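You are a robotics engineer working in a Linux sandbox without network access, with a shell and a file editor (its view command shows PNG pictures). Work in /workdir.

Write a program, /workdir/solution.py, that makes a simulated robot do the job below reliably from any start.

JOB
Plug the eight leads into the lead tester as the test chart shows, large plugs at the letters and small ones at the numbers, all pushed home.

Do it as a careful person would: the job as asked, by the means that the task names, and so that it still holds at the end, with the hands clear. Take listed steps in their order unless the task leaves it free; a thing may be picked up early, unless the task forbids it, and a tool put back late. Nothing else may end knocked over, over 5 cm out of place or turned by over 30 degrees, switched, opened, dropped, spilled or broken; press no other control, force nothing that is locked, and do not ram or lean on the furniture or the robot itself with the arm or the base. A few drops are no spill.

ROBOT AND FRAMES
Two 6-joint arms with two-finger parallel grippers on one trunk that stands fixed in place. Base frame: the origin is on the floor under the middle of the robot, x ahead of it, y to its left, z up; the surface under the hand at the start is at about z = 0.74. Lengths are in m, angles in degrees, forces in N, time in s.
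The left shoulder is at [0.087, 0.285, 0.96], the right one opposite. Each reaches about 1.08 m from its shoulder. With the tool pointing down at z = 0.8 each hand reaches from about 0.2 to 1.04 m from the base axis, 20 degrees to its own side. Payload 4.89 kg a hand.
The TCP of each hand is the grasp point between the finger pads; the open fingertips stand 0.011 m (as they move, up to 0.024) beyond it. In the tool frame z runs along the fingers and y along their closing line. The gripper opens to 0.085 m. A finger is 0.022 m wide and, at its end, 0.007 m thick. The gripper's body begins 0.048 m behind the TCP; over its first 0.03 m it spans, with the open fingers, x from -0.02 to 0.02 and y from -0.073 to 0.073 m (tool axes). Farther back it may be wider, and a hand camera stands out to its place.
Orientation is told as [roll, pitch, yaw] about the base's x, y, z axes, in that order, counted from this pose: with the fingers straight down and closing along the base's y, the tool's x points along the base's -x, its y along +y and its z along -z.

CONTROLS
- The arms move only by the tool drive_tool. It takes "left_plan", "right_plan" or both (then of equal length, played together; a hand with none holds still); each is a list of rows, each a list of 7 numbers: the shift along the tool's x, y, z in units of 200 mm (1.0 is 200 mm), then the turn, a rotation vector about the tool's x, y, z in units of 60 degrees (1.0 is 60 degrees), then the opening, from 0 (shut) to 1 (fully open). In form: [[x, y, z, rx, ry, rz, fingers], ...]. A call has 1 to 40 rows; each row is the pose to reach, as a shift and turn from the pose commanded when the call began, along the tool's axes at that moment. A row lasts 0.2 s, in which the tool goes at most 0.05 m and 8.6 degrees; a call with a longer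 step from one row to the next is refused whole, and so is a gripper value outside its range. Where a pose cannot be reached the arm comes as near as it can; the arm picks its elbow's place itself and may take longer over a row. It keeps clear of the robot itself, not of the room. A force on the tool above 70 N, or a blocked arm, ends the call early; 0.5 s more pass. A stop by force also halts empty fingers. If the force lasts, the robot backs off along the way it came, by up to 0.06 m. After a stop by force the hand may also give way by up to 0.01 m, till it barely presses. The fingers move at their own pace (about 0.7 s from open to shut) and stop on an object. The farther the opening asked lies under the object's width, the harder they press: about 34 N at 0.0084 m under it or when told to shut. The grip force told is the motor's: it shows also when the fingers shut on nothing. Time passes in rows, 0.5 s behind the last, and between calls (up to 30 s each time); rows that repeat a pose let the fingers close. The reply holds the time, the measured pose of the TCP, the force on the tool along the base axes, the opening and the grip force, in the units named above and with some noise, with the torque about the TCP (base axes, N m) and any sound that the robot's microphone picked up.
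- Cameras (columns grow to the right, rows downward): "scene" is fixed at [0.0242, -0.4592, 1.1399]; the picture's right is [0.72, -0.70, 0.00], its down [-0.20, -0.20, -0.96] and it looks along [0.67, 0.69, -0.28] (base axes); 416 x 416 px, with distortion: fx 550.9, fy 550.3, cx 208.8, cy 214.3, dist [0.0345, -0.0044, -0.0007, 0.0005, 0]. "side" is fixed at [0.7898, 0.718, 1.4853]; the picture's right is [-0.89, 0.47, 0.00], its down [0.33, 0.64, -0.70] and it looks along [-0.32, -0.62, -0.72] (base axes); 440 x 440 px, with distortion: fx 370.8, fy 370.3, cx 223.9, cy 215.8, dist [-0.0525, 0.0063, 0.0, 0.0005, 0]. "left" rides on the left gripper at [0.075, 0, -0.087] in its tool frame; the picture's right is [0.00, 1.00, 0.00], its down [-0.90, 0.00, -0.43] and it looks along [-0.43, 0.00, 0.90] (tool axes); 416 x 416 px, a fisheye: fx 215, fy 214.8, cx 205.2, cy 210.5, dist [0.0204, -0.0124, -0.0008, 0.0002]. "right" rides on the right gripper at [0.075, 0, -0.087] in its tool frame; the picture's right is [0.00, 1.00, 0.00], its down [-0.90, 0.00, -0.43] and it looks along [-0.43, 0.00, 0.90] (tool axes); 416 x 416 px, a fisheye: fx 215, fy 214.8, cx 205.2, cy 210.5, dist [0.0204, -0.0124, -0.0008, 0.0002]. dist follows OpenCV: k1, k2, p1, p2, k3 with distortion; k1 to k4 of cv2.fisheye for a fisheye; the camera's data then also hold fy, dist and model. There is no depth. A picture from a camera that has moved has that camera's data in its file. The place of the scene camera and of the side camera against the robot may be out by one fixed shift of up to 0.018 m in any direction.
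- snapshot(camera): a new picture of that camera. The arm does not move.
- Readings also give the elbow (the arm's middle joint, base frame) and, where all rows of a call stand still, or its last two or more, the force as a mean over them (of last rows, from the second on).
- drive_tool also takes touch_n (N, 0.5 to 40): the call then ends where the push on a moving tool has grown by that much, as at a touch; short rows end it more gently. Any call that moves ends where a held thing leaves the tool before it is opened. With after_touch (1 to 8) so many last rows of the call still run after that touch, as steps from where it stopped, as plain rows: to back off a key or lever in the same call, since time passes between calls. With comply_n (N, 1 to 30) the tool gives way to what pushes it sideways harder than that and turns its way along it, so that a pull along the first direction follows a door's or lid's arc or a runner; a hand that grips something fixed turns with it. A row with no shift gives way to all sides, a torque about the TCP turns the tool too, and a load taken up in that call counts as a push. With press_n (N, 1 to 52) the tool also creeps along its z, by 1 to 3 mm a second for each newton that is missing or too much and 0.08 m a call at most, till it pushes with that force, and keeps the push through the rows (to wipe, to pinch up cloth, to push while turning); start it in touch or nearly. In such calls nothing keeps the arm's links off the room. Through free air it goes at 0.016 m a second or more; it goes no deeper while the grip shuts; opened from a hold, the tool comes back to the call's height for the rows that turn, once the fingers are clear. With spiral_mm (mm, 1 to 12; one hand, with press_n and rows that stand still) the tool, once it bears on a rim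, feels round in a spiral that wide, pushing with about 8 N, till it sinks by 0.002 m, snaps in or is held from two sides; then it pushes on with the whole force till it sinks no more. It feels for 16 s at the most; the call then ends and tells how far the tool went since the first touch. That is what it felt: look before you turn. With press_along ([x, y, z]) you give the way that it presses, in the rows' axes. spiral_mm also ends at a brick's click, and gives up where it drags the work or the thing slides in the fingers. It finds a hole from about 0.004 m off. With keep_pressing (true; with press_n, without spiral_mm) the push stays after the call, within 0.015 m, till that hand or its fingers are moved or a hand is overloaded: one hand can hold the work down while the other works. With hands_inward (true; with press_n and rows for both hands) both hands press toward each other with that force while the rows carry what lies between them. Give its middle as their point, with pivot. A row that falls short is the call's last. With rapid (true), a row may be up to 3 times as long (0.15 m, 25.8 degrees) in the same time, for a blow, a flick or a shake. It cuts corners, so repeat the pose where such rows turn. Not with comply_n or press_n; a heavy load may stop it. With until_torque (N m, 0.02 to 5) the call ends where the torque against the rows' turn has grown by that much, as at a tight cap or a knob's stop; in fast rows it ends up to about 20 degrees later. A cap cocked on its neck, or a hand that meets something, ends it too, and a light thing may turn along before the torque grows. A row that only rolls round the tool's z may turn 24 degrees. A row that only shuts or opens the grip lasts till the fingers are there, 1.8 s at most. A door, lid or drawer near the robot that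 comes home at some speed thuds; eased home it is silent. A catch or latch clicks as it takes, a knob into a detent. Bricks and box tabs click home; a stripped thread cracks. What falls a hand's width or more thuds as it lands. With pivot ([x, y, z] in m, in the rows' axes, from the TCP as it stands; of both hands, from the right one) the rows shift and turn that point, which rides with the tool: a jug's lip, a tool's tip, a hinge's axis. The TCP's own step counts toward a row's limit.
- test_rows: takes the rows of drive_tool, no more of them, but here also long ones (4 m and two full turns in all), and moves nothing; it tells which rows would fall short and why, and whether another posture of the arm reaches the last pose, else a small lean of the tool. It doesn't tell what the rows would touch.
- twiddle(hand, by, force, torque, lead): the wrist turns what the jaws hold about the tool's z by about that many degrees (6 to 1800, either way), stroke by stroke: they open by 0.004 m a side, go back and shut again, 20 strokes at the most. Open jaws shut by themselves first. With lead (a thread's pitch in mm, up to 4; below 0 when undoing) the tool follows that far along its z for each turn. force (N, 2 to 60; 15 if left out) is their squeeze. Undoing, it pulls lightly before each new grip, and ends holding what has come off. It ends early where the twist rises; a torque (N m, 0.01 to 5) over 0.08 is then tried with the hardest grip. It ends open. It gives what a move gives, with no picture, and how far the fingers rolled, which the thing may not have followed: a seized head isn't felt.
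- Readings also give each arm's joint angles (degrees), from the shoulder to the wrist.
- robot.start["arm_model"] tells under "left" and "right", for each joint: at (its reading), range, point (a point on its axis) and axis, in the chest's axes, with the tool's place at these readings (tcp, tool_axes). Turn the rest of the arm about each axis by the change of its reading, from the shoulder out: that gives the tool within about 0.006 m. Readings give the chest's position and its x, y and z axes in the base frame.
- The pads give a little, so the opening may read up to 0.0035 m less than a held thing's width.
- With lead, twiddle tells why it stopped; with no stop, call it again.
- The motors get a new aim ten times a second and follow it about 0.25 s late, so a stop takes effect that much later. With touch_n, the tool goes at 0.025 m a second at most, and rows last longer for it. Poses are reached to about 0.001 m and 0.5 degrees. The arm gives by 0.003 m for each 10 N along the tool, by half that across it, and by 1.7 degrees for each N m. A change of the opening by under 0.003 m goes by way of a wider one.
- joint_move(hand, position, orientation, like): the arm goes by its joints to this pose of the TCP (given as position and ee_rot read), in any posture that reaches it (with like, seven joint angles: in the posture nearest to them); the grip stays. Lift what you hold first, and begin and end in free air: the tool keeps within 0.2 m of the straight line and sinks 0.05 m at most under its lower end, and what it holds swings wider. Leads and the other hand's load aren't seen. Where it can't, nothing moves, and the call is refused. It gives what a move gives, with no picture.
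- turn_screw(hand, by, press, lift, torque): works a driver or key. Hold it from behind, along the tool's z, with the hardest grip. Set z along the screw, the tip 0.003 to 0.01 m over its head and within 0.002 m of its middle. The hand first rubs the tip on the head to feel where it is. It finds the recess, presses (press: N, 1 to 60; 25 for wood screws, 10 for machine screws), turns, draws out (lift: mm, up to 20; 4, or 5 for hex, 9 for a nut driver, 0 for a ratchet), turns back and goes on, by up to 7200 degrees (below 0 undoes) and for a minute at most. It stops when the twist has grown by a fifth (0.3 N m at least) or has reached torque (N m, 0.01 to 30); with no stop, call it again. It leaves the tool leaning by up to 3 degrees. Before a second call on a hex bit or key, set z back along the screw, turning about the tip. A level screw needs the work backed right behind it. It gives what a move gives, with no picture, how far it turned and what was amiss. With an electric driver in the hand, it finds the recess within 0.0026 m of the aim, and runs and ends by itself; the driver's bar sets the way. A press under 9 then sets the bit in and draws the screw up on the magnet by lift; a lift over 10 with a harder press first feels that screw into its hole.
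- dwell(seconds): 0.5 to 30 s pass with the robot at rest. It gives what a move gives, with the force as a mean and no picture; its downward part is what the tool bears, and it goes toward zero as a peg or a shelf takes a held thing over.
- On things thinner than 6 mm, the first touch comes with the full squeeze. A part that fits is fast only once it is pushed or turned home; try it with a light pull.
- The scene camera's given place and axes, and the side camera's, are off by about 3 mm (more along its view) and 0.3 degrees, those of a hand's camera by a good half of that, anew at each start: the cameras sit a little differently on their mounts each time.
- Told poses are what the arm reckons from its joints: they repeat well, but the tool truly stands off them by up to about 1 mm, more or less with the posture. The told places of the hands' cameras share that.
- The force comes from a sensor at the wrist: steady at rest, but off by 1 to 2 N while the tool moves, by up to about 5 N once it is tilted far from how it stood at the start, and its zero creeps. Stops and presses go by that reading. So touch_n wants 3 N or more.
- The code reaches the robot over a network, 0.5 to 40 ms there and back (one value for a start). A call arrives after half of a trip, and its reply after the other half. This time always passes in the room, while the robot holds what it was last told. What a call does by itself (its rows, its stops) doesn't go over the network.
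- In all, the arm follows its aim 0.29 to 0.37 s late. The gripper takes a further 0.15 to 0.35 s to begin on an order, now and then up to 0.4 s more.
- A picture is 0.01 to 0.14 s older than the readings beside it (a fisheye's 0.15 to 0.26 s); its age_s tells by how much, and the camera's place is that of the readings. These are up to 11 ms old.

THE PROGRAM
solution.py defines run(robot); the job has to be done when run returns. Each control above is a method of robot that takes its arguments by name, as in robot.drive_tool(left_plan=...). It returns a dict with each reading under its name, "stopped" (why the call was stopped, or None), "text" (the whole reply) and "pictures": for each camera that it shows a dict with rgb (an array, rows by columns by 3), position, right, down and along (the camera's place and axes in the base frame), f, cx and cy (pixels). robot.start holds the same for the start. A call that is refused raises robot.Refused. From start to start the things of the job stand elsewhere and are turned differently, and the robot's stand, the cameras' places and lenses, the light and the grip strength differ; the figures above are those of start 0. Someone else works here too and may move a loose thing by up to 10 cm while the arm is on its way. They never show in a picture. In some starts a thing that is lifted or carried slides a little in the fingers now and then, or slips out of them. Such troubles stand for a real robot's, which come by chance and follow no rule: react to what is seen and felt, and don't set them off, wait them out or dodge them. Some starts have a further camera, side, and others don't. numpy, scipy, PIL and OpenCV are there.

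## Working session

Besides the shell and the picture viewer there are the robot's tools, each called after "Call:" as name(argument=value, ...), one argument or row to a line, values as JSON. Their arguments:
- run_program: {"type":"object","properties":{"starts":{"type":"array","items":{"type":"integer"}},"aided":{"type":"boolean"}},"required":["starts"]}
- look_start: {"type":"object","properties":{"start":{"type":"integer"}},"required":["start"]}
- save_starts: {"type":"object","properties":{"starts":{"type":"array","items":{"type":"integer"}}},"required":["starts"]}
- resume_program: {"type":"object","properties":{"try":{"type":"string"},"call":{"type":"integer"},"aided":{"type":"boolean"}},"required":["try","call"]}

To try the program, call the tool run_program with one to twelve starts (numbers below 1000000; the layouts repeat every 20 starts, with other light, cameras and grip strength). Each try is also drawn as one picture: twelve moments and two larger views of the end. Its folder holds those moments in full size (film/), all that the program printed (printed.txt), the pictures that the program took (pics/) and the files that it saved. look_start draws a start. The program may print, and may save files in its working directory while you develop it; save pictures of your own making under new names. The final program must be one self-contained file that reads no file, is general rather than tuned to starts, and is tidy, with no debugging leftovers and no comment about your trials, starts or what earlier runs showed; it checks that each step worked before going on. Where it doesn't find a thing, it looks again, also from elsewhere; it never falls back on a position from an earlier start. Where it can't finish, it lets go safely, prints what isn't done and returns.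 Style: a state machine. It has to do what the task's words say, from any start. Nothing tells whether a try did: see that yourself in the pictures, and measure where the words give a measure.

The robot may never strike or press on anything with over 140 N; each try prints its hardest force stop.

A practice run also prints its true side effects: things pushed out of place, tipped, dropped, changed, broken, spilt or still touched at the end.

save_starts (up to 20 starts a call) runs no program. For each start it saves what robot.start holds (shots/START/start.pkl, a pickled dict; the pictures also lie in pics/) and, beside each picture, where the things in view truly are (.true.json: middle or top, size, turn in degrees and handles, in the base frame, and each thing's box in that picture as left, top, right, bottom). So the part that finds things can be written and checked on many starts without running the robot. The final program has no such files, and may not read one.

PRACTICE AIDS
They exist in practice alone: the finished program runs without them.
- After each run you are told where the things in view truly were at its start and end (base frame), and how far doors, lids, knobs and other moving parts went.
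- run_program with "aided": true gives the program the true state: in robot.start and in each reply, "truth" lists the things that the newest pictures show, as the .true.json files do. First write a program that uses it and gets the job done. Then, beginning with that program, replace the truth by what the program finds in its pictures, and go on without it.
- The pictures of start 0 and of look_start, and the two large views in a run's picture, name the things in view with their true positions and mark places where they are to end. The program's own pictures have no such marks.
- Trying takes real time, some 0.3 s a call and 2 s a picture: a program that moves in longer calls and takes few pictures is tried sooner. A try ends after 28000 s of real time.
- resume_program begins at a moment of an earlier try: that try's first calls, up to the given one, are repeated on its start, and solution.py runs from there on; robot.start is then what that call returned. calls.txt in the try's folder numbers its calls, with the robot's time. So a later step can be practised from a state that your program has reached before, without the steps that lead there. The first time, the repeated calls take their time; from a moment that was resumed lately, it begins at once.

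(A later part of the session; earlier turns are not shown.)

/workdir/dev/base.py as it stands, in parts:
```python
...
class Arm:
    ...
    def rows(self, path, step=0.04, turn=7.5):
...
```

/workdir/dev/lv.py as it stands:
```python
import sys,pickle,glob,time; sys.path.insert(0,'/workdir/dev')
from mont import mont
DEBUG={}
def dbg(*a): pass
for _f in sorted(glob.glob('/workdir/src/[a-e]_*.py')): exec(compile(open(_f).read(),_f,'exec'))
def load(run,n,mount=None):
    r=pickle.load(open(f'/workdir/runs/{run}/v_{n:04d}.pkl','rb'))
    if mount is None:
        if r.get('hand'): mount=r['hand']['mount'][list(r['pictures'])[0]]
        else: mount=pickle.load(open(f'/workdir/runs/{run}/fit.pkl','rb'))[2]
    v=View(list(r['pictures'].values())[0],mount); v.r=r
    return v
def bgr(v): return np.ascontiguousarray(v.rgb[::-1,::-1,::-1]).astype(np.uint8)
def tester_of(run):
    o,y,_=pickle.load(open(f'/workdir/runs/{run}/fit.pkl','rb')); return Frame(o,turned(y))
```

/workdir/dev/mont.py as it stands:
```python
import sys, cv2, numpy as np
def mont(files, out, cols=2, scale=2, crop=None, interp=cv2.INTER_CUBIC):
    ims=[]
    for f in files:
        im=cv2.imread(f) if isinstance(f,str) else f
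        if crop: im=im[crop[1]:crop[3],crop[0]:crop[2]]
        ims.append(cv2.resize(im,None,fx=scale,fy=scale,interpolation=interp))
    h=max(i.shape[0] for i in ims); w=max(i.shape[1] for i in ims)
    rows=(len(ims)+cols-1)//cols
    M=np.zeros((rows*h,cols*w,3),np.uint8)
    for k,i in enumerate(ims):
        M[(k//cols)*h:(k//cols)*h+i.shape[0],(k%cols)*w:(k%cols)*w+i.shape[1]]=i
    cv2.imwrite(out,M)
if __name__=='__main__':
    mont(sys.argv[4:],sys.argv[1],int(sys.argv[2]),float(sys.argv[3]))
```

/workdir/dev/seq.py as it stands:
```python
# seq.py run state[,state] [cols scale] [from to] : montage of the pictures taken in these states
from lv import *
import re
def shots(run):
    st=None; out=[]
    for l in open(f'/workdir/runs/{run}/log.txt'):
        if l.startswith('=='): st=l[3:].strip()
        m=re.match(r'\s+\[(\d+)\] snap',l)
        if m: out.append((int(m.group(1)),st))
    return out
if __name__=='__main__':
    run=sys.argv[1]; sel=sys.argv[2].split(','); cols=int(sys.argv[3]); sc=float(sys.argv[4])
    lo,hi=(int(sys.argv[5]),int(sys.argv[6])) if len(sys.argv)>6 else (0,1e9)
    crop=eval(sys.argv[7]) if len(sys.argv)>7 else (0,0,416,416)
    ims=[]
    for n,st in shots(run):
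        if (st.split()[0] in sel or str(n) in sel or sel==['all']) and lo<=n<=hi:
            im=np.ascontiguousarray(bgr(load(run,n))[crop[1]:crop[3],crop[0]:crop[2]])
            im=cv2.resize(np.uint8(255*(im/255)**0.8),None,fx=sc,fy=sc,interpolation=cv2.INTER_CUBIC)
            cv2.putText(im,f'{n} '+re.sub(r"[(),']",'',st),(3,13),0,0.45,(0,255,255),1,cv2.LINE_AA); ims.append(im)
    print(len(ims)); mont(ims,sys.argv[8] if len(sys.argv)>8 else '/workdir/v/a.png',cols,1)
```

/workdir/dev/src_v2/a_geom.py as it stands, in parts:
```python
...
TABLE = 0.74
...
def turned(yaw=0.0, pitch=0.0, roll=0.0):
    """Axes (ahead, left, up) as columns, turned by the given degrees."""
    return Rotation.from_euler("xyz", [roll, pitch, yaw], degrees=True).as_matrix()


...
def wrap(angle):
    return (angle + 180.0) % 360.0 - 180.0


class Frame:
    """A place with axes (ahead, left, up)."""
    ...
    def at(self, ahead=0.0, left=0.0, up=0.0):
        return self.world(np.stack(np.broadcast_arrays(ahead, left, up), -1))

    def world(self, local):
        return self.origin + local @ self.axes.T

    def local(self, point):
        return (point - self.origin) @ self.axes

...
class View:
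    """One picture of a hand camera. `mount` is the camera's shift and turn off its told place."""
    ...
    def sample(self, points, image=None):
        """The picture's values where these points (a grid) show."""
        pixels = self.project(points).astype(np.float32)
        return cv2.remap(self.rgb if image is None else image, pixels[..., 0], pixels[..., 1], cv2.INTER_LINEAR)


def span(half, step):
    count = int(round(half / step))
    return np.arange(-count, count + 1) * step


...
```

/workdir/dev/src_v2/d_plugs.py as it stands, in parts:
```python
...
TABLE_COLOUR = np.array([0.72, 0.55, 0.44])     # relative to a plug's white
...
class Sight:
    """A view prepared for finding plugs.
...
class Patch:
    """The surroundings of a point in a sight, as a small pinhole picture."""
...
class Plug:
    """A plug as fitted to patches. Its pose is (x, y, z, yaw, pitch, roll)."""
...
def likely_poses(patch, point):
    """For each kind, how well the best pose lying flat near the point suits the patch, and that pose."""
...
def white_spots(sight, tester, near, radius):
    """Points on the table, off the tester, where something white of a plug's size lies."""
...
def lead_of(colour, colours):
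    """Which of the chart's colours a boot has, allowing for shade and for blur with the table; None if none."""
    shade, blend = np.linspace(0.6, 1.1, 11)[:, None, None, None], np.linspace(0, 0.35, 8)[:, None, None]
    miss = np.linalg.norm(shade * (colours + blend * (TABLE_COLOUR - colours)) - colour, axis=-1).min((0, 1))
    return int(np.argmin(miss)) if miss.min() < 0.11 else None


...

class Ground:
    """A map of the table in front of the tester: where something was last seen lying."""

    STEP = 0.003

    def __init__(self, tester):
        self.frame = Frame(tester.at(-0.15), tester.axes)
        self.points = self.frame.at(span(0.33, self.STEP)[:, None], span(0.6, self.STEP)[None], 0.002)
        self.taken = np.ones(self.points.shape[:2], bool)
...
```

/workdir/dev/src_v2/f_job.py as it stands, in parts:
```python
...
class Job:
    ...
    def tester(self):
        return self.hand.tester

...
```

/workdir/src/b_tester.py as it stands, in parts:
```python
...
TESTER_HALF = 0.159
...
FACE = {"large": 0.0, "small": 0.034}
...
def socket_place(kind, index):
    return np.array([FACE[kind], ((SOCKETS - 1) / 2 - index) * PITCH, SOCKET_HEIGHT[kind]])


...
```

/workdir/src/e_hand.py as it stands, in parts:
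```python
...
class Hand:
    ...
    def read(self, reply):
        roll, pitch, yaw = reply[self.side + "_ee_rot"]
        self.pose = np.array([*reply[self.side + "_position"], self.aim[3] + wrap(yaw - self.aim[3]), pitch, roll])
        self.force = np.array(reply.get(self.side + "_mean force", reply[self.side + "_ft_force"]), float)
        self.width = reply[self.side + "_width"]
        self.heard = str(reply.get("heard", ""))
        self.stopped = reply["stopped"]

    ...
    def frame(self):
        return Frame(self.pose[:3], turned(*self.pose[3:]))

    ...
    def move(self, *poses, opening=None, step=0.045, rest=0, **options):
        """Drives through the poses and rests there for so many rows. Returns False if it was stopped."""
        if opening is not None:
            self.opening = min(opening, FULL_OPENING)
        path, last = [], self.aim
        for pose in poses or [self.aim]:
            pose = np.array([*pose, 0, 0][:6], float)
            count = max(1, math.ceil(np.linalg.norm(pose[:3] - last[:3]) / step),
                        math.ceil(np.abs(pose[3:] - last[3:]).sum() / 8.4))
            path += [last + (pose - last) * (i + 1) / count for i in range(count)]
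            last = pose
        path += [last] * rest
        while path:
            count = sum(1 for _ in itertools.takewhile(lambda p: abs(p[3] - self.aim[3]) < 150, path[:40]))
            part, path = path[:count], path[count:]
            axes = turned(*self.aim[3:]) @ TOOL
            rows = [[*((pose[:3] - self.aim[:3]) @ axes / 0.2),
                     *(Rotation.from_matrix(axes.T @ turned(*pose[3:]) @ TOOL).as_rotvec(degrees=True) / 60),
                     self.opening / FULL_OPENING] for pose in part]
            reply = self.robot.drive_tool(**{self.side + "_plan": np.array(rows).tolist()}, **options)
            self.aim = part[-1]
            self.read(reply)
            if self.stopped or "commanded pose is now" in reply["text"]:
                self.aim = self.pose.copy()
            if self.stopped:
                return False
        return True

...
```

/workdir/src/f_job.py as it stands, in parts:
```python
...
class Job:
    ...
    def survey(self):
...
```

```bash
cd /workdir; python - <<'E'
p='src/e_hand.py'; s=open(p).read()
old=s[s.index("            reply = self.robot.drive_tool("):]
new='''            if not self.drive(rows, part[-1], **options):
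                return False
        return True

    def drive(self, rows, aim, **options):
        """Plays the rows. Returns whether they got to the aim; else the hand goes on from where it stands."""
        reply = self.robot.drive_tool(**{self.side + "_plan": np.array(rows).tolist()}, **options)
        self.aim = aim
        self.read(reply)
        short = "as far as the arm can" in reply["text"] or np.any(np.abs(self.pose - aim) > [0.007] * 3 + [4] * 3)
        if self.stopped or short or "commanded pose is now" in reply["text"]:
            dbg('    TEXT', short, [l for l in reply["text"].split("\\n") if "row" in l or "pose" in l]) if not self.stopped else 0
            self.aim = self.pose.copy()
        return not (self.stopped or short)

    def feel_in(self, force, spiral):
        """Presses the held plug ahead, feeling round for the hole."""
        self.drive([[0.0] * 7] * 2, self.aim, press_n=force, spiral_mm=spiral, press_along=[-1, 0, 0])
        self.aim = self.pose.copy()

    def look(self):
        return View(self.robot.snapshot(camera=self.side)["pictures"][self.side], self.mount)
'''
s=s.replace(old,new)
s=s.replace("Returns False if it was stopped.","Returns whether it got there.")
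open(p,'w').write(s)

p='src/d_plugs.py'; s=open(p).read()
old=s[s.index("class Ground:"):]
new='''# ---------------------------------------------------------------- where to lay the leads

LANES = list(itertools.product(range(-64, 65, 8), (0.155, 0.17, 0.185, 0.2)))   # degrees off square, and length


class Ground:
    """A map of the table in front of the tester: where something was last seen lying."""

    STEP = 0.003

    def __init__(self, tester):
        self.frame = Frame(tester.at(-0.15), tester.axes)
        self.points = self.frame.at(span(0.33, self.STEP)[:, None], span(0.6, self.STEP)[None], 0.002)
        self.taken = np.ones(self.points.shape[:2], bool)
        self.on_table = [tester.at(0, side * (TESTER_HALF + 0.04)) for side in (-1, 1)]

    def update(self, sight):
        view = sight.view
        shown = np.linalg.norm(self.points - view.position, axis=-1) < 1.5 * (view.position[2] - TABLE)
        shown &= view.sample(self.points, view.clear) > 0
        self.taken[shown] = view.sample(self.points, sight.taken)[shown] > 0.4

    def cells(self, points):
        """(Column, row) of each point."""
        size = np.array(self.taken.shape[::-1])
        return np.int32(np.clip(self.frame.local(np.array(points))[..., 1::-1] / self.STEP + size / 2, 0, size - 1))

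    def room(self, points, without=()):
        """How much bare table surrounds each point, once the wires given are lifted off."""
        free = np.uint8(~self.taken)
        for wire in without:
            cv2.polylines(free, [self.cells(wire)], False, 1, int(0.05 / self.STEP))
        inside = cv2.fillConvexPoly(np.zeros_like(free), cv2.convexHull(self.cells(self.on_table)), 1)
        room = np.minimum(cv2.distanceTransform(free, cv2.DIST_L2, 3) * self.STEP,
                          (cv2.distanceTransform(inside, cv2.DIST_L2, 3) * self.STEP + 0.02) * inside)
        cells = self.cells(points)
        return room[cells[..., 1], cells[..., 0]]


def loose_wire(plugs):
    """Points along a loose lead, as far as its plugs tell: the wire runs straight back from each."""
    legs = [plug.frame.at(np.linspace(0.01, -0.15 if plug.kind == "large" else -0.105, 9)) for plug in plugs]
    return np.concatenate(legs[:1] + [leg[::-1] for leg in legs[1:]])


def laid_wire(gate, angle, length):
    """Points along a lead that was lowered down a lane to its socket, the small plug last. It bellies to the left."""
    ahead = [0, -0.037, -0.072, -0.1, -0.075 - 0.3 * length, 0.02 - length, 0.005 - length, -length]
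    left = np.array([0, 8, 40, 72, 75, 45, 5, -22]) / 1e3 + np.array([0, 6, 9, 8, 6, 5, 3, 3]) / 1e4 * angle
    between = np.arange(0, 7.1, 0.5)
    return Frame(gate.origin, turned(gate.yaw + angle)).at(*(np.interp(between, range(8), x) for x in (ahead, left)))


def nearness(paths, points, reach):
    """For each path, how near it comes to any of the points: 1 on one, fading beyond the reach."""
    gaps = np.linalg.norm(paths[:, :, None, :2] - np.reshape(points, (-1, 3))[:, :2], axis=-1)
    return np.exp(-(gaps.min((1, 2), initial=1.0) / reach) ** 2)


def plan_lanes(tester, gates, seen, ground, handicaps):
    """Which lead to plug in next and down which lane, so that all in all the fewest plugs get covered.

    `gates` holds the place before the large socket of each lead that is still loose.
    """
    loose = {lead: [seen[lead, kind] for kind in FACE if (lead, kind) in seen] for lead in gates}
    loose_wires = {lead: loose_wire(plugs) for lead, plugs in loose.items() if plugs}
    waiting = [plug.pose[:3] for (lead, _), plug in seen.items() if lead not in gates]
    angles = np.array(LANES)[:, 0]
    own, clash = {}, collections.defaultdict(float)
    for lead, gate in gates.items():
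        wires = np.array([laid_wire(gate, *lane) for lane in LANES])
        ends = wires[:, -1:]
        ahead, left, _ = tester.local(ends[:, 0]).T
        room = ground.room(wires[:, -2:], loose_wires.values()).mean(1)
        under_loops = np.maximum(np.minimum(ahead + 0.17, TESTER_HALF + 0.08 - np.abs(left)), 0)
        own[lead] = (((angles + 250 * tester.local(gate.origin)[1]) / 45) ** 2 + (under_loops / 0.025) ** 2
                     + (np.maximum(0.035 - room, 0) / 0.016) ** 2
                     + 6 * nearness(ends, waiting, 0.04) + 0.5 * nearness(wires, waiting, 0.02))
        for other in loose_wires.keys() - {lead}:
            clash[lead, other] += 0.8 * nearness(wires, loose_wires[other], 0.015)
            clash[lead, other] += 2 * nearness(ends, loose_wires[other], 0.025)
            for plug in loose[other]:
                place = plug.pose[:3]
                clash[lead, other] += (8 if plug.kind == "large" else 0.6) * nearness(wires, place, 0.028)
                clash[lead, other] += 4 * nearness(ends, place, 0.035) + 12 * nearness(wires[:, :1], place, 0.035)

    def first(leads, lead):
        costs = own[lead] + sum(clash[lead, other] for other in leads - {lead})
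        return costs.min() + least(leads - {lead}), LANES[np.argmin(costs)]

    @functools.cache
    def least(leads):
        return min((first(leads, lead)[0] for lead in leads), default=0)

    lead = min(gates, key=lambda lead: first(frozenset(gates), lead)[0] + handicaps[lead])
    DEBUG['plan'] = first(frozenset(gates), lead)[0], first(frozenset(gates), lead)[0] - least(frozenset(gates) - {lead})
    return lead, first(frozenset(gates), lead)[1]
'''
s=s.replace(old,"\n"+new) if False else s.replace(old,new)
open(p,'w').write(s)
E
cat > dev/t13.py <<'E'
from lv import *
class P:
    def __init__(s,kind,pose): s.kind=kind; s.pose=np.array(pose,float); s.frame=Frame(s.pose[:3],turned(*s.pose[3:]))
COL=[(0,0,255),(0,140,255),(0,220,220),(0,170,0),(255,100,0),(200,0,150),(200,150,255),(0,0,0)]
ims=[]
for run in sys.argv[1:]:
    o,y,poses,taken=pickle.load(open(f'/workdir/runs/{run}/survey.pkl','rb'))
    T=Frame(o,turned(y)); G=Ground(T); G.taken=taken.copy(); seen={k:P(k[1],p) for k,p in poses.items()}
    for l in range(8):
        pl=[seen[l,k] for k in FACE if (l,k) in seen]
        if pl: G.on_table+=list(loose_wire(pl))
    im=cv2.resize(np.uint8(np.dstack([~taken]*3)*40+190),None,fx=2,fy=2,interpolation=0)
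    cv2.polylines(im,[cv2.convexHull(G.cells(G.on_table))*2],True,(120,120,120))
    for k,p in seen.items(): cv2.circle(im,(G.cells(p.pose[:3])*2).tolist(),7 if k[1]=='large' else 4,COL[k[0]],1)
    sock=[2,5,0,7,1,4,6,3]
    gates={l:Frame(T.world(socket_place('large',sock[l])-[0.028,0,0]),T.axes) for l in range(8)}
    txt=''
    while gates:
        t0=time.time(); l,lane=plan_lanes(T,gates,seen,G,collections.Counter())
        w=laid_wire(gates.pop(l),*lane); txt+=f'{"ROYGBUPK"[l]}{lane[0]},{int(lane[1]*1000)}:{DEBUG["plan"][1]:.1f} '
        pl=[seen.pop((l,k)) for k in FACE if (l,k) in seen]
        t=np.uint8(G.taken)
        if pl: cv2.polylines(t,[G.cells(loose_wire(pl))],False,0,10)
        cv2.polylines(t,[G.cells(w)],False,1,2); G.taken=t>0
        seen[l,'small']=P('small',[*w[-1],0,0,0])
        cv2.polylines(im,[G.cells(w)*2],False,COL[l],1,cv2.LINE_AA); cv2.circle(im,(G.cells(w[-1])*2).tolist(),5,COL[l],-1)
    print(run[-2:],txt)
    ims.append(np.ascontiguousarray(im[::-1,::-1][60:380,120:680]))
mont(ims,'/workdir/v/a.png',3,0.9)
E
cd dev; python t13.py 013_start2{1,2,3,4,5,6,7,8,9}
```

```text
21 Y-40,155:2.5 U0,200:0.0 O32,185:2.6 G32,200:0.1 P0,200:0.8 K-24,200:0.2 R16,155:1.4 B-32,200:1.3 
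22 G-8,200:1.3 U0,200:0.2 P32,170:0.1 K8,155:2.1 Y-16,185:0.3 R-8,200:0.1 O24,155:2.4 B-64,200:1.0 
23 R-32,200:0.3 B-48,200:0.3 Y-64,185:0.7 U8,155:0.0 O8,200:0.9 K0,200:0.9 G40,155:0.0 P24,200:0.6 
24 K-32,170:2.0 R-40,200:0.5 B-56,200:0.6 Y-32,185:2.3 U8,155:0.0 G32,200:0.2 O8,200:0.5 P24,155:0.6 
25 Y-24,200:1.9 G24,200:0.3 U8,200:0.0 K-16,200:0.1 O32,170:0.3 R-40,170:0.9 B-48,170:1.3 P56,200:0.7 
26 Y24,200:10.7 U8,155:0.1 G8,170:0.6 K8,200:1.4 R-32,200:0.2 B-48,200:0.3 P0,200:0.7 O64,200:1.4 
27 G-8,155:1.7 U8,200:0.7 K24,155:5.1 Y-16,155:0.2 R-8,185:0.1 O40,200:1.3 B-48,200:0.6 P56,170:1.2 
28 K-8,200:0.0 R-16,200:1.1 B-32,200:0.1 Y24,155:2.0 U16,200:0.2 G8,155:0.4 O-16,155:1.2 P48,200:0.6 
29 R-48,200:2.3 B-64,200:1.0 Y-40,200:1.3 U8,155:0.0 O16,200:0.2 G40,155:0.1 P24,200:1.1 K-8,200:0.0 
```

View /workdir/v/a.png

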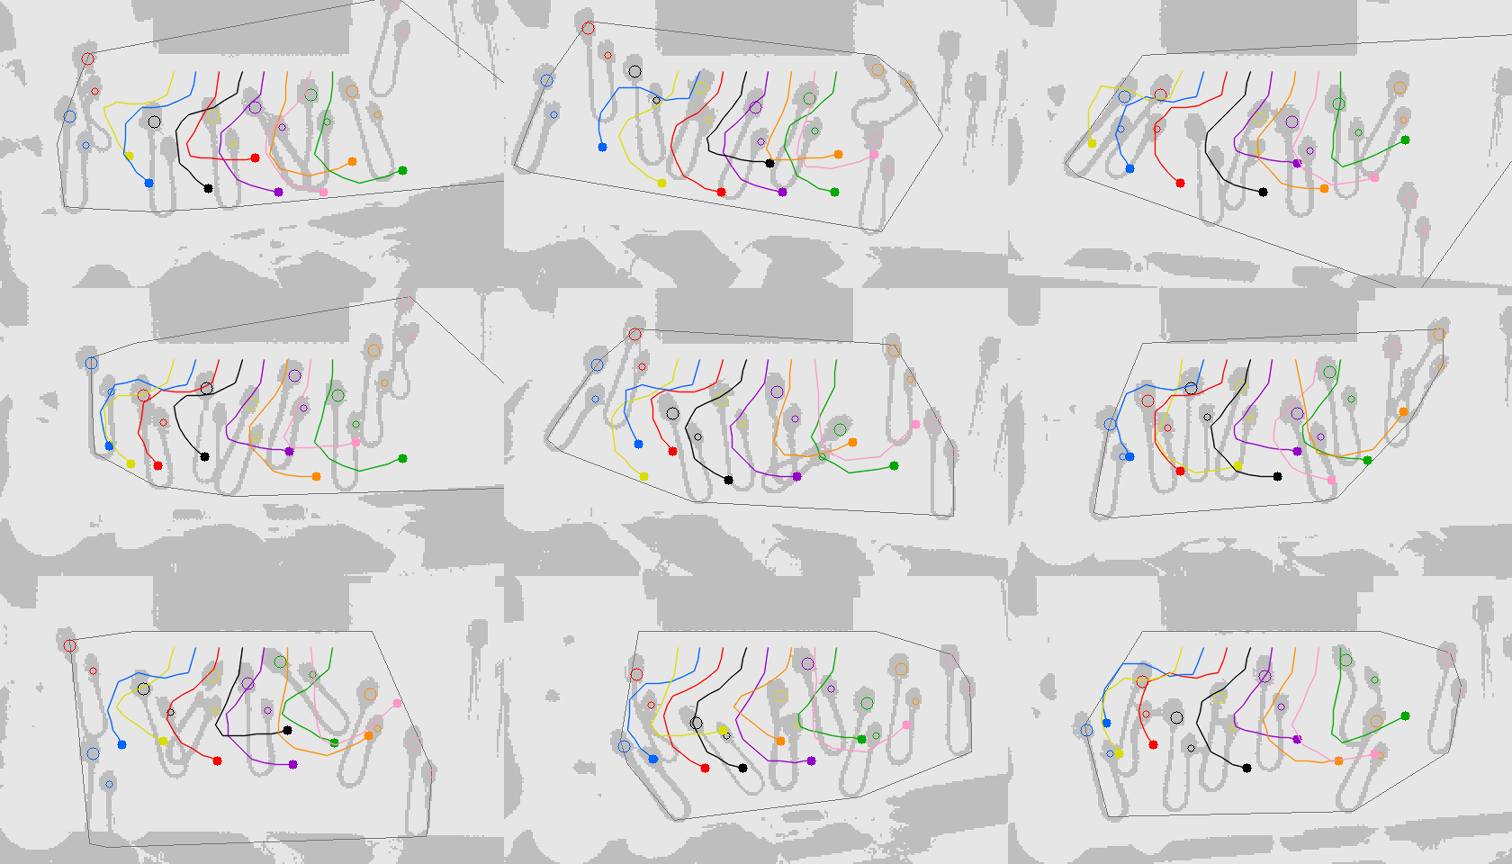

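```bash
cd /workdir/dev; cat > t14.py <<'E'
from lv import *
from seq import shots
data=[]
for s in range(20,30):
    run=f'013_start{s}'
    for n,st in shots(run):
        if not st.startswith('survey'): continue
        v=load(run,n); h=v.r['hand']; T=Frame(h['tester'][0],turned(h['tester'][1])); S=Sight(v,h['white'])
        for spot in white_spots(S,T,v.position,0.25):
            patch=Patch(S,spot); kind,score,pose=max(likely_poses(patch,spot),key=lambda l:l[1])
            if score<0.6: continue
            p=Plug(kind,pose,[patch],[0.003,0.003,0,10,0,0])
            data.append(dict(s=s,n=n,kind=kind,pose=p.pose,like=p.likeness,miss=p.miss,col=p.colour,cols=h['colours'],loc=T.local(p.pose[:3]),d=np.linalg.norm((spot-v.position)[:2]),score=score))
pickle.dump(data,open('spots.pkl','wb'))
E
time python t14.py; python - <<'E'
from lv import *
D=pickle.load(open('spots.pkl','rb'))
# consensus label: cluster by position
for s in range(20,30):
    L=[d for d in D if d['s']==s]
    for d in L: d['lead']=lead_of(d['col'],d['cols'])
    for d in L:
        near=[e for e in L if np.linalg.norm(e['pose'][:2]-d['pose'][:2])<0.012]
        b=max(near,key=lambda e:e['like']-e['d']*0.1); d['best']=b
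    for d in L:
        b=d['best']
        if d['like']>0.8 and (b['like']<0.95 or d['lead']!=b['lead'] or d['kind']!=b['kind'] or b['lead'] is None):
            print(s,d['n'],(d['loc'][:2]*1000).astype(int),d['kind'],round(d['like'],2),round(d['miss'],3),d['col'].round(2),d['lead'],'d',round(d['d'],2),'| best',b['kind'],round(b['like'],2),b['lead'])
E
```

```text
20 26 [-202  183] small 0.98 0.056 [0.33 0.4  0.56] None d 0.18 | best small 0.99 None
20 26 [-276  412] large 0.84 0.167 [0.85 0.81 0.76] None d 0.08 | best large 0.84 None
20 26 [-161  221] large 0.99 0.053 [0.31 0.38 0.56] None d 0.16 | best large 0.99 None
20 28 [-202  181] small 0.99 0.039 [0.3  0.38 0.58] None d 0.21 | best small 0.99 None
20 28 [-160  220] large 0.99 0.044 [0.32 0.39 0.58] None d 0.24 | best large 0.99 None
20 30 [-202  182] small 0.99 0.036 [0.31 0.42 0.67] None d 0.2 | best small 0.99 None
20 34 [-267 -270] large 0.86 0.156 [1.09 1.1  1.11] None d 0.11 | best large 0.86 None
21 28 [ -60 -169] small 0.95 0.086 [0.73 0.46 0.28] 1 d 0.23 | best large 0.99 1
21 30 [-197 -505] small 0.84 0.16 [0.22 0.22 0.23] 7 d 0.22 | best small 0.84 7
21 32 [  76 -387] large 0.87 0.136 [0.77 0.71 0.63] None d 0.17 | best large 0.87 None
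21 32 [ 123 -428] large 0.84 0.139 [0.77 0.75 0.71] None d 0.24 | best large 0.84 None
21 32 [ 129 -327] large 0.89 0.117 [0.85 0.79 0.73] None d 0.21 | best large 0.89 None
22 26 [-103  333] small 0.89 0.122 [0.58 0.47 0.35] None d 0.23 | best small 0.99 4
22 28 [-320  -14] small 0.83 0.209 [1.02 1.02 1.03] None d 0.07 | best small 0.83 None
22 30 [ -52 -366] large 0.89 0.118 [0.79 0.74 0.67] None d 0.22 | best large 0.88 None
22 33 [ -61 -367] large 0.88 0.138 [0.62 0.57 0.48] None d 0.07 | best large 0.88 None
22 33 [ -19 -419] large 0.88 0.137 [0.72 0.68 0.62] None d 0.14 | best large 0.88 None
22 33 [   8 -323] large 0.86 0.148 [0.72 0.69 0.64] None d 0.09 | best large 0.88 None
22 33 [  16 -323] large 0.88 0.14 [0.66 0.55 0.44] None d 0.11 | best large 0.88 None
23 24 [-261  352] small 0.9 0.109 [2.15 1.85 1.49] None d 0.16 | best small 0.9 None
23 24 [-67 342] small 0.85 0.3 [0.9  0.89 0.85] None d 0.1 | best small 0.85 None
23 30 [-360 -108] small 0.89 0.125 [0.99 0.99 0.99] None d 0.21 | best small 0.89 None
23 30 [-126 -447] small 0.9 0.123 [0.68 0.57 0.44] None d 0.2 | best small 0.9 None
23 30 [ -48 -236] large 0.91 0.115 [0.75 0.64 0.55] None d 0.23 | best large 0.99 1
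23 30 [ -43 -404] large 0.89 0.111 [0.89 0.85 0.81] None d 0.24 | best large 0.89 None
23 32 [-154  -80] small 0.9 0.103 [0.49 0.41 0.33] 7 d 0.23 | best small 0.99 5
23 32 [-121 -444] large 0.87 0.141 [0.71 0.64 0.54] None d 0.15 | best small 0.9 None
23 32 [ -71 -499] large 0.88 0.127 [0.7  0.59 0.49] None d 0.2 | best large 0.88 None
23 32 [ -51 -403] large 0.87 0.147 [0.68 0.62 0.53] None d 0.11 | best large 0.89 None
23 32 [ -42 -403] large 0.87 0.147 [0.64 0.53 0.42] None d 0.11 | best large 0.89 None
24 24 [-269  386] small 0.84 0.163 [1.01 1.01 0.97] None d 0.19 | best small 0.84 None
24 30 [-237 -515] small 0.92 0.115 [0.2  0.2  0.19] 7 d 0.22 | best small 0.92 7
24 32 [  36 -438] large 0.85 0.152 [0.76 0.73 0.68] None d 0.19 | best large 0.87 None
24 32 [  45 -437] large 0.87 0.142 [0.68 0.56 0.45] None d 0.19 | best large 0.87 None
25 24 [-235  416] small 0.81 0.147 [0.76 0.65 0.62] None d 0.19 | best small 0.81 None
25 26 [-90 263] small 0.95 0.093 [0.6  0.5  0.41] None d 0.2 | best small 0.99 4
25 28 [-342  -62] small 0.85 0.184 [1.04 1.06 1.07] None d 0.08 | best small 0.85 None
25 30 [ -90 -425] small 0.81 0.159 [0.87 0.85 0.84] None d 0.2 | best large 0.89 None
25 32 [-181 -118] small 0.94 0.106 [0.58 0.48 0.37] None d 0.21 | best small 0.94 None
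25 32 [ -82 -424] large 0.89 0.132 [0.58 0.47 0.37] None d 0.13 | best large 0.89 None
25 32 [ -53 -479] large 0.88 0.129 [0.73 0.67 0.59] None d 0.19 | best large 0.89 None
25 32 [ -44 -480] large 0.89 0.12 [0.7  0.59 0.47] None d 0.19 | best large 0.89 None
25 32 [ -18 -386] large 0.9 0.123 [0.67 0.63 0.57] None d 0.11 | best large 0.9 None
26 24 [-264  305] small 0.81 0.155 [1.81 1.56 1.26] None d 0.15 | best small 0.81 None
26 24 [-136  347] small 0.82 0.216 [0.93 0.92 0.9 ] None d 0.09 | best small 0.82 None
26 26 [-63 113] small 0.93 0.1 [0.59 0.49 0.4 ] None d 0.22 | best large 0.97 7
26 26 [-63 113] small 0.93 0.102 [0.58 0.49 0.39] None d 0.24 | best large 0.97 7
26 28 [-123   85] small 0.87 0.15 [0.55 0.44 0.34] None d 0.19 | best small 0.99 7
26 30 [-341 -272] small 0.85 0.163 [1.15 1.16 1.15] None d 0.09 | best small 0.85 None
26 32 [ -23 -466] large 0.89 0.125 [0.68 0.55 0.43] None d 0.18 | best large 0.89 None
26 32 [  15 -514] large 0.88 0.129 [0.74 0.69 0.62] None d 0.24 | best large 0.88 None
26 32 [  23 -514] large 0.87 0.129 [0.72 0.6  0.48] None d 0.25 | best large 0.88 None
26 32 [  39 -415] large 0.89 0.125 [0.67 0.55 0.43] None d 0.17 | best large 0.89 None
27 24 [-253  239] small 0.98 0.064 [0. 0. 0.] None d 0.14 | best small 0.99 4
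27 28 [-107 -199] small 0.94 0.094 [0.8  0.49 0.27] 1 d 0.22 | best large 0.99 1
27 32 [ -77 -421] large 0.88 0.149 [0.63 0.56 0.46] None d 0.13 | best large 0.88 None
27 32 [ -23 -471] large 0.88 0.127 [0.7  0.59 0.47] None d 0.19 | best large 0.88 None
27 32 [  -1 -374] large 0.89 0.126 [0.63 0.51 0.4 ] None d 0.11 | best large 0.89 None
28 24 [-254  271] small 0.85 0.137 [0. 0. 0.] None d 0.14 | best small 0.85 None
28 24 [-110  335] small 0.81 0.288 [0.89 0.88 0.84] None d 0.08 | best small 0.81 None
28 26 [-229  291] small 0.8 0.292 [0.86 0.86 0.82] None d 0.1 | best small 0.8 None
28 30 [-308 -242] small 0.87 0.176 [1.15 1.15 1.16] None d 0.08 | best small 0.87 None
28 30 [-112 -184] large 0.89 0.117 [0.73 0.61 0.49] None d 0.18 | best large 0.98 3
28 32 [  53 -468] large 0.82 0.166 [0.78 0.65 0.52] None d 0.21 | best large 0.82 None
28 32 [  94 -414] small 0.87 0.132 [0.59 0.51 0.35] None d 0.2 | best small 0.87 None
29 24 [-170  404] small 0.81 0.191 [1.15 1.17 1.18] None d 0.14 | best small 0.81 None
29 24 [-91 354] large 0.84 0.187 [0.84 0.83 0.79] None d 0.1 | best large 0.84 None
29 26 [-110   64] small 0.96 0.08 [0.69 0.58 0.25] 2 d 0.22 | best large 0.99 2
29 32 [ -24 -424] large 0.89 0.128 [0.66 0.54 0.42] None d 0.14 | best large 0.89 None
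29 32 [  24 -470] large 0.87 0.131 [0.7  0.59 0.47] None d 0.2 | best large 0.87 None
29 32 [  35 -371] large 0.89 0.122 [0.66 0.55 0.43] None d 0.13 | best large 0.89 None
real	1m1.441s
user	1m1.210s
sys	0m0.234s
```

```bash
cd /workdir/dev; python - <<'E'
from lv import *
D=pickle.load(open('spots.pkl','rb'))
def misses(colour,colours,lo,hi,bl):
    shade, blend = np.linspace(lo, hi, 15)[:, None, None, None], np.linspace(0, bl, 8)[:, None, None]
    return np.linalg.norm(shade * (colours + blend * (TABLE_COLOUR - colours)) - colour, axis=-1).min((0, 1))
print([d['cols'].round(2).tolist()[4] for d in D if d['s']==20][0])
for lo,hi,bl in [(0.6,1.1,0.35),(0.4,1.15,0.35),(0.4,1.15,0.45)]:
    R=[]
    for s in range(20,30):
        L=[d for d in D if d['s']==s]
        for d in L:
            near=[e for e in L if np.linalg.norm(e['pose'][:2]-d['pose'][:2])<0.012]
            b=max(near,key=lambda e:e['like']-e['d']*0.1)
            if d['like']<0.9 or b['like']<0.95 or d['d']>0.2 or abs(wrap(d['pose'][3]-b['pose'][3]))>30 or not d['col'].any(): continue
            t=np.argmin(misses(b['col'],b['cols'],0.6,1.1,0.35)); m=misses(d['col'],d['cols'],lo,hi,bl)
            o=np.delete(m,t)
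            R.append((m[t],o.min(),t,np.argsort(m+(np.arange(8)==t))[0],s,d['like']))
    R=np.array(R); print(lo,hi,bl,len(R),'true miss pct',np.percentile(R[:,0],[50,90,99,100]).round(3))
    print(R[np.argsort(R[:,1]-R[:,0])[:5]].round(3))
print(np.percentile(R[:,5],[0,1,5,25,50]).round(3))
E
```

```text
[1.8799999952316284, 3.869999885559082, 8.729999542236328]
0.6 1.1 0.35 209 true miss pct [0.015 0.028 0.143 0.609]
[[6.09e-01 2.74e-01 4.00e+00 7.00e+00 2.70e+01 9.79e-01]
 [2.20e-02 1.02e-01 1.00e+00 0.00e+00 2.90e+01 9.86e-01]
 [8.40e-02 1.70e-01 1.00e+00 2.00e+00 2.80e+01 9.72e-01]
 [2.70e-02 1.14e-01 1.00e+00 0.00e+00 2.90e+01 9.92e-01]
 [1.80e-02 1.08e-01 1.00e+00 0.00e+00 2.70e+01 9.88e-01]]
0.4 1.15 0.35 209 true miss pct [0.018 0.03  0.144 0.406]
[[4.06e-01 1.82e-01 4.00e+00 7.00e+00 2.70e+01 9.79e-01]
 [1.00e-02 6.90e-02 7.00e+00 3.00e+00 2.70e+01 9.81e-01]
 [9.00e-03 7.00e-02 7.00e+00 3.00e+00 2.50e+01 9.89e-01]
 [1.60e-02 7.90e-02 7.00e+00 3.00e+00 2.70e+01 9.91e-01]
 [7.00e-03 7.20e-02 7.00e+00 3.00e+00 2.60e+01 9.74e-01]]
0.4 1.15 0.45 209 true miss pct [0.018 0.028 0.144 0.4  ]
[[4.00e-01 1.82e-01 4.00e+00 7.00e+00 2.70e+01 9.79e-01]
 [9.00e-03 5.40e-02 7.00e+00 3.00e+00 2.70e+01 9.81e-01]
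 [8.00e-03 5.60e-02 7.00e+00 3.00e+00 2.50e+01 9.89e-01]
 [1.40e-02 6.40e-02 7.00e+00 3.00e+00 2.40e+01 9.85e-01]
 [6.00e-03 5.70e-02 7.00e+00 3.00e+00 2.50e+01 9.87e-01]]
[0.945 0.958 0.97  0.983 0.987]
```

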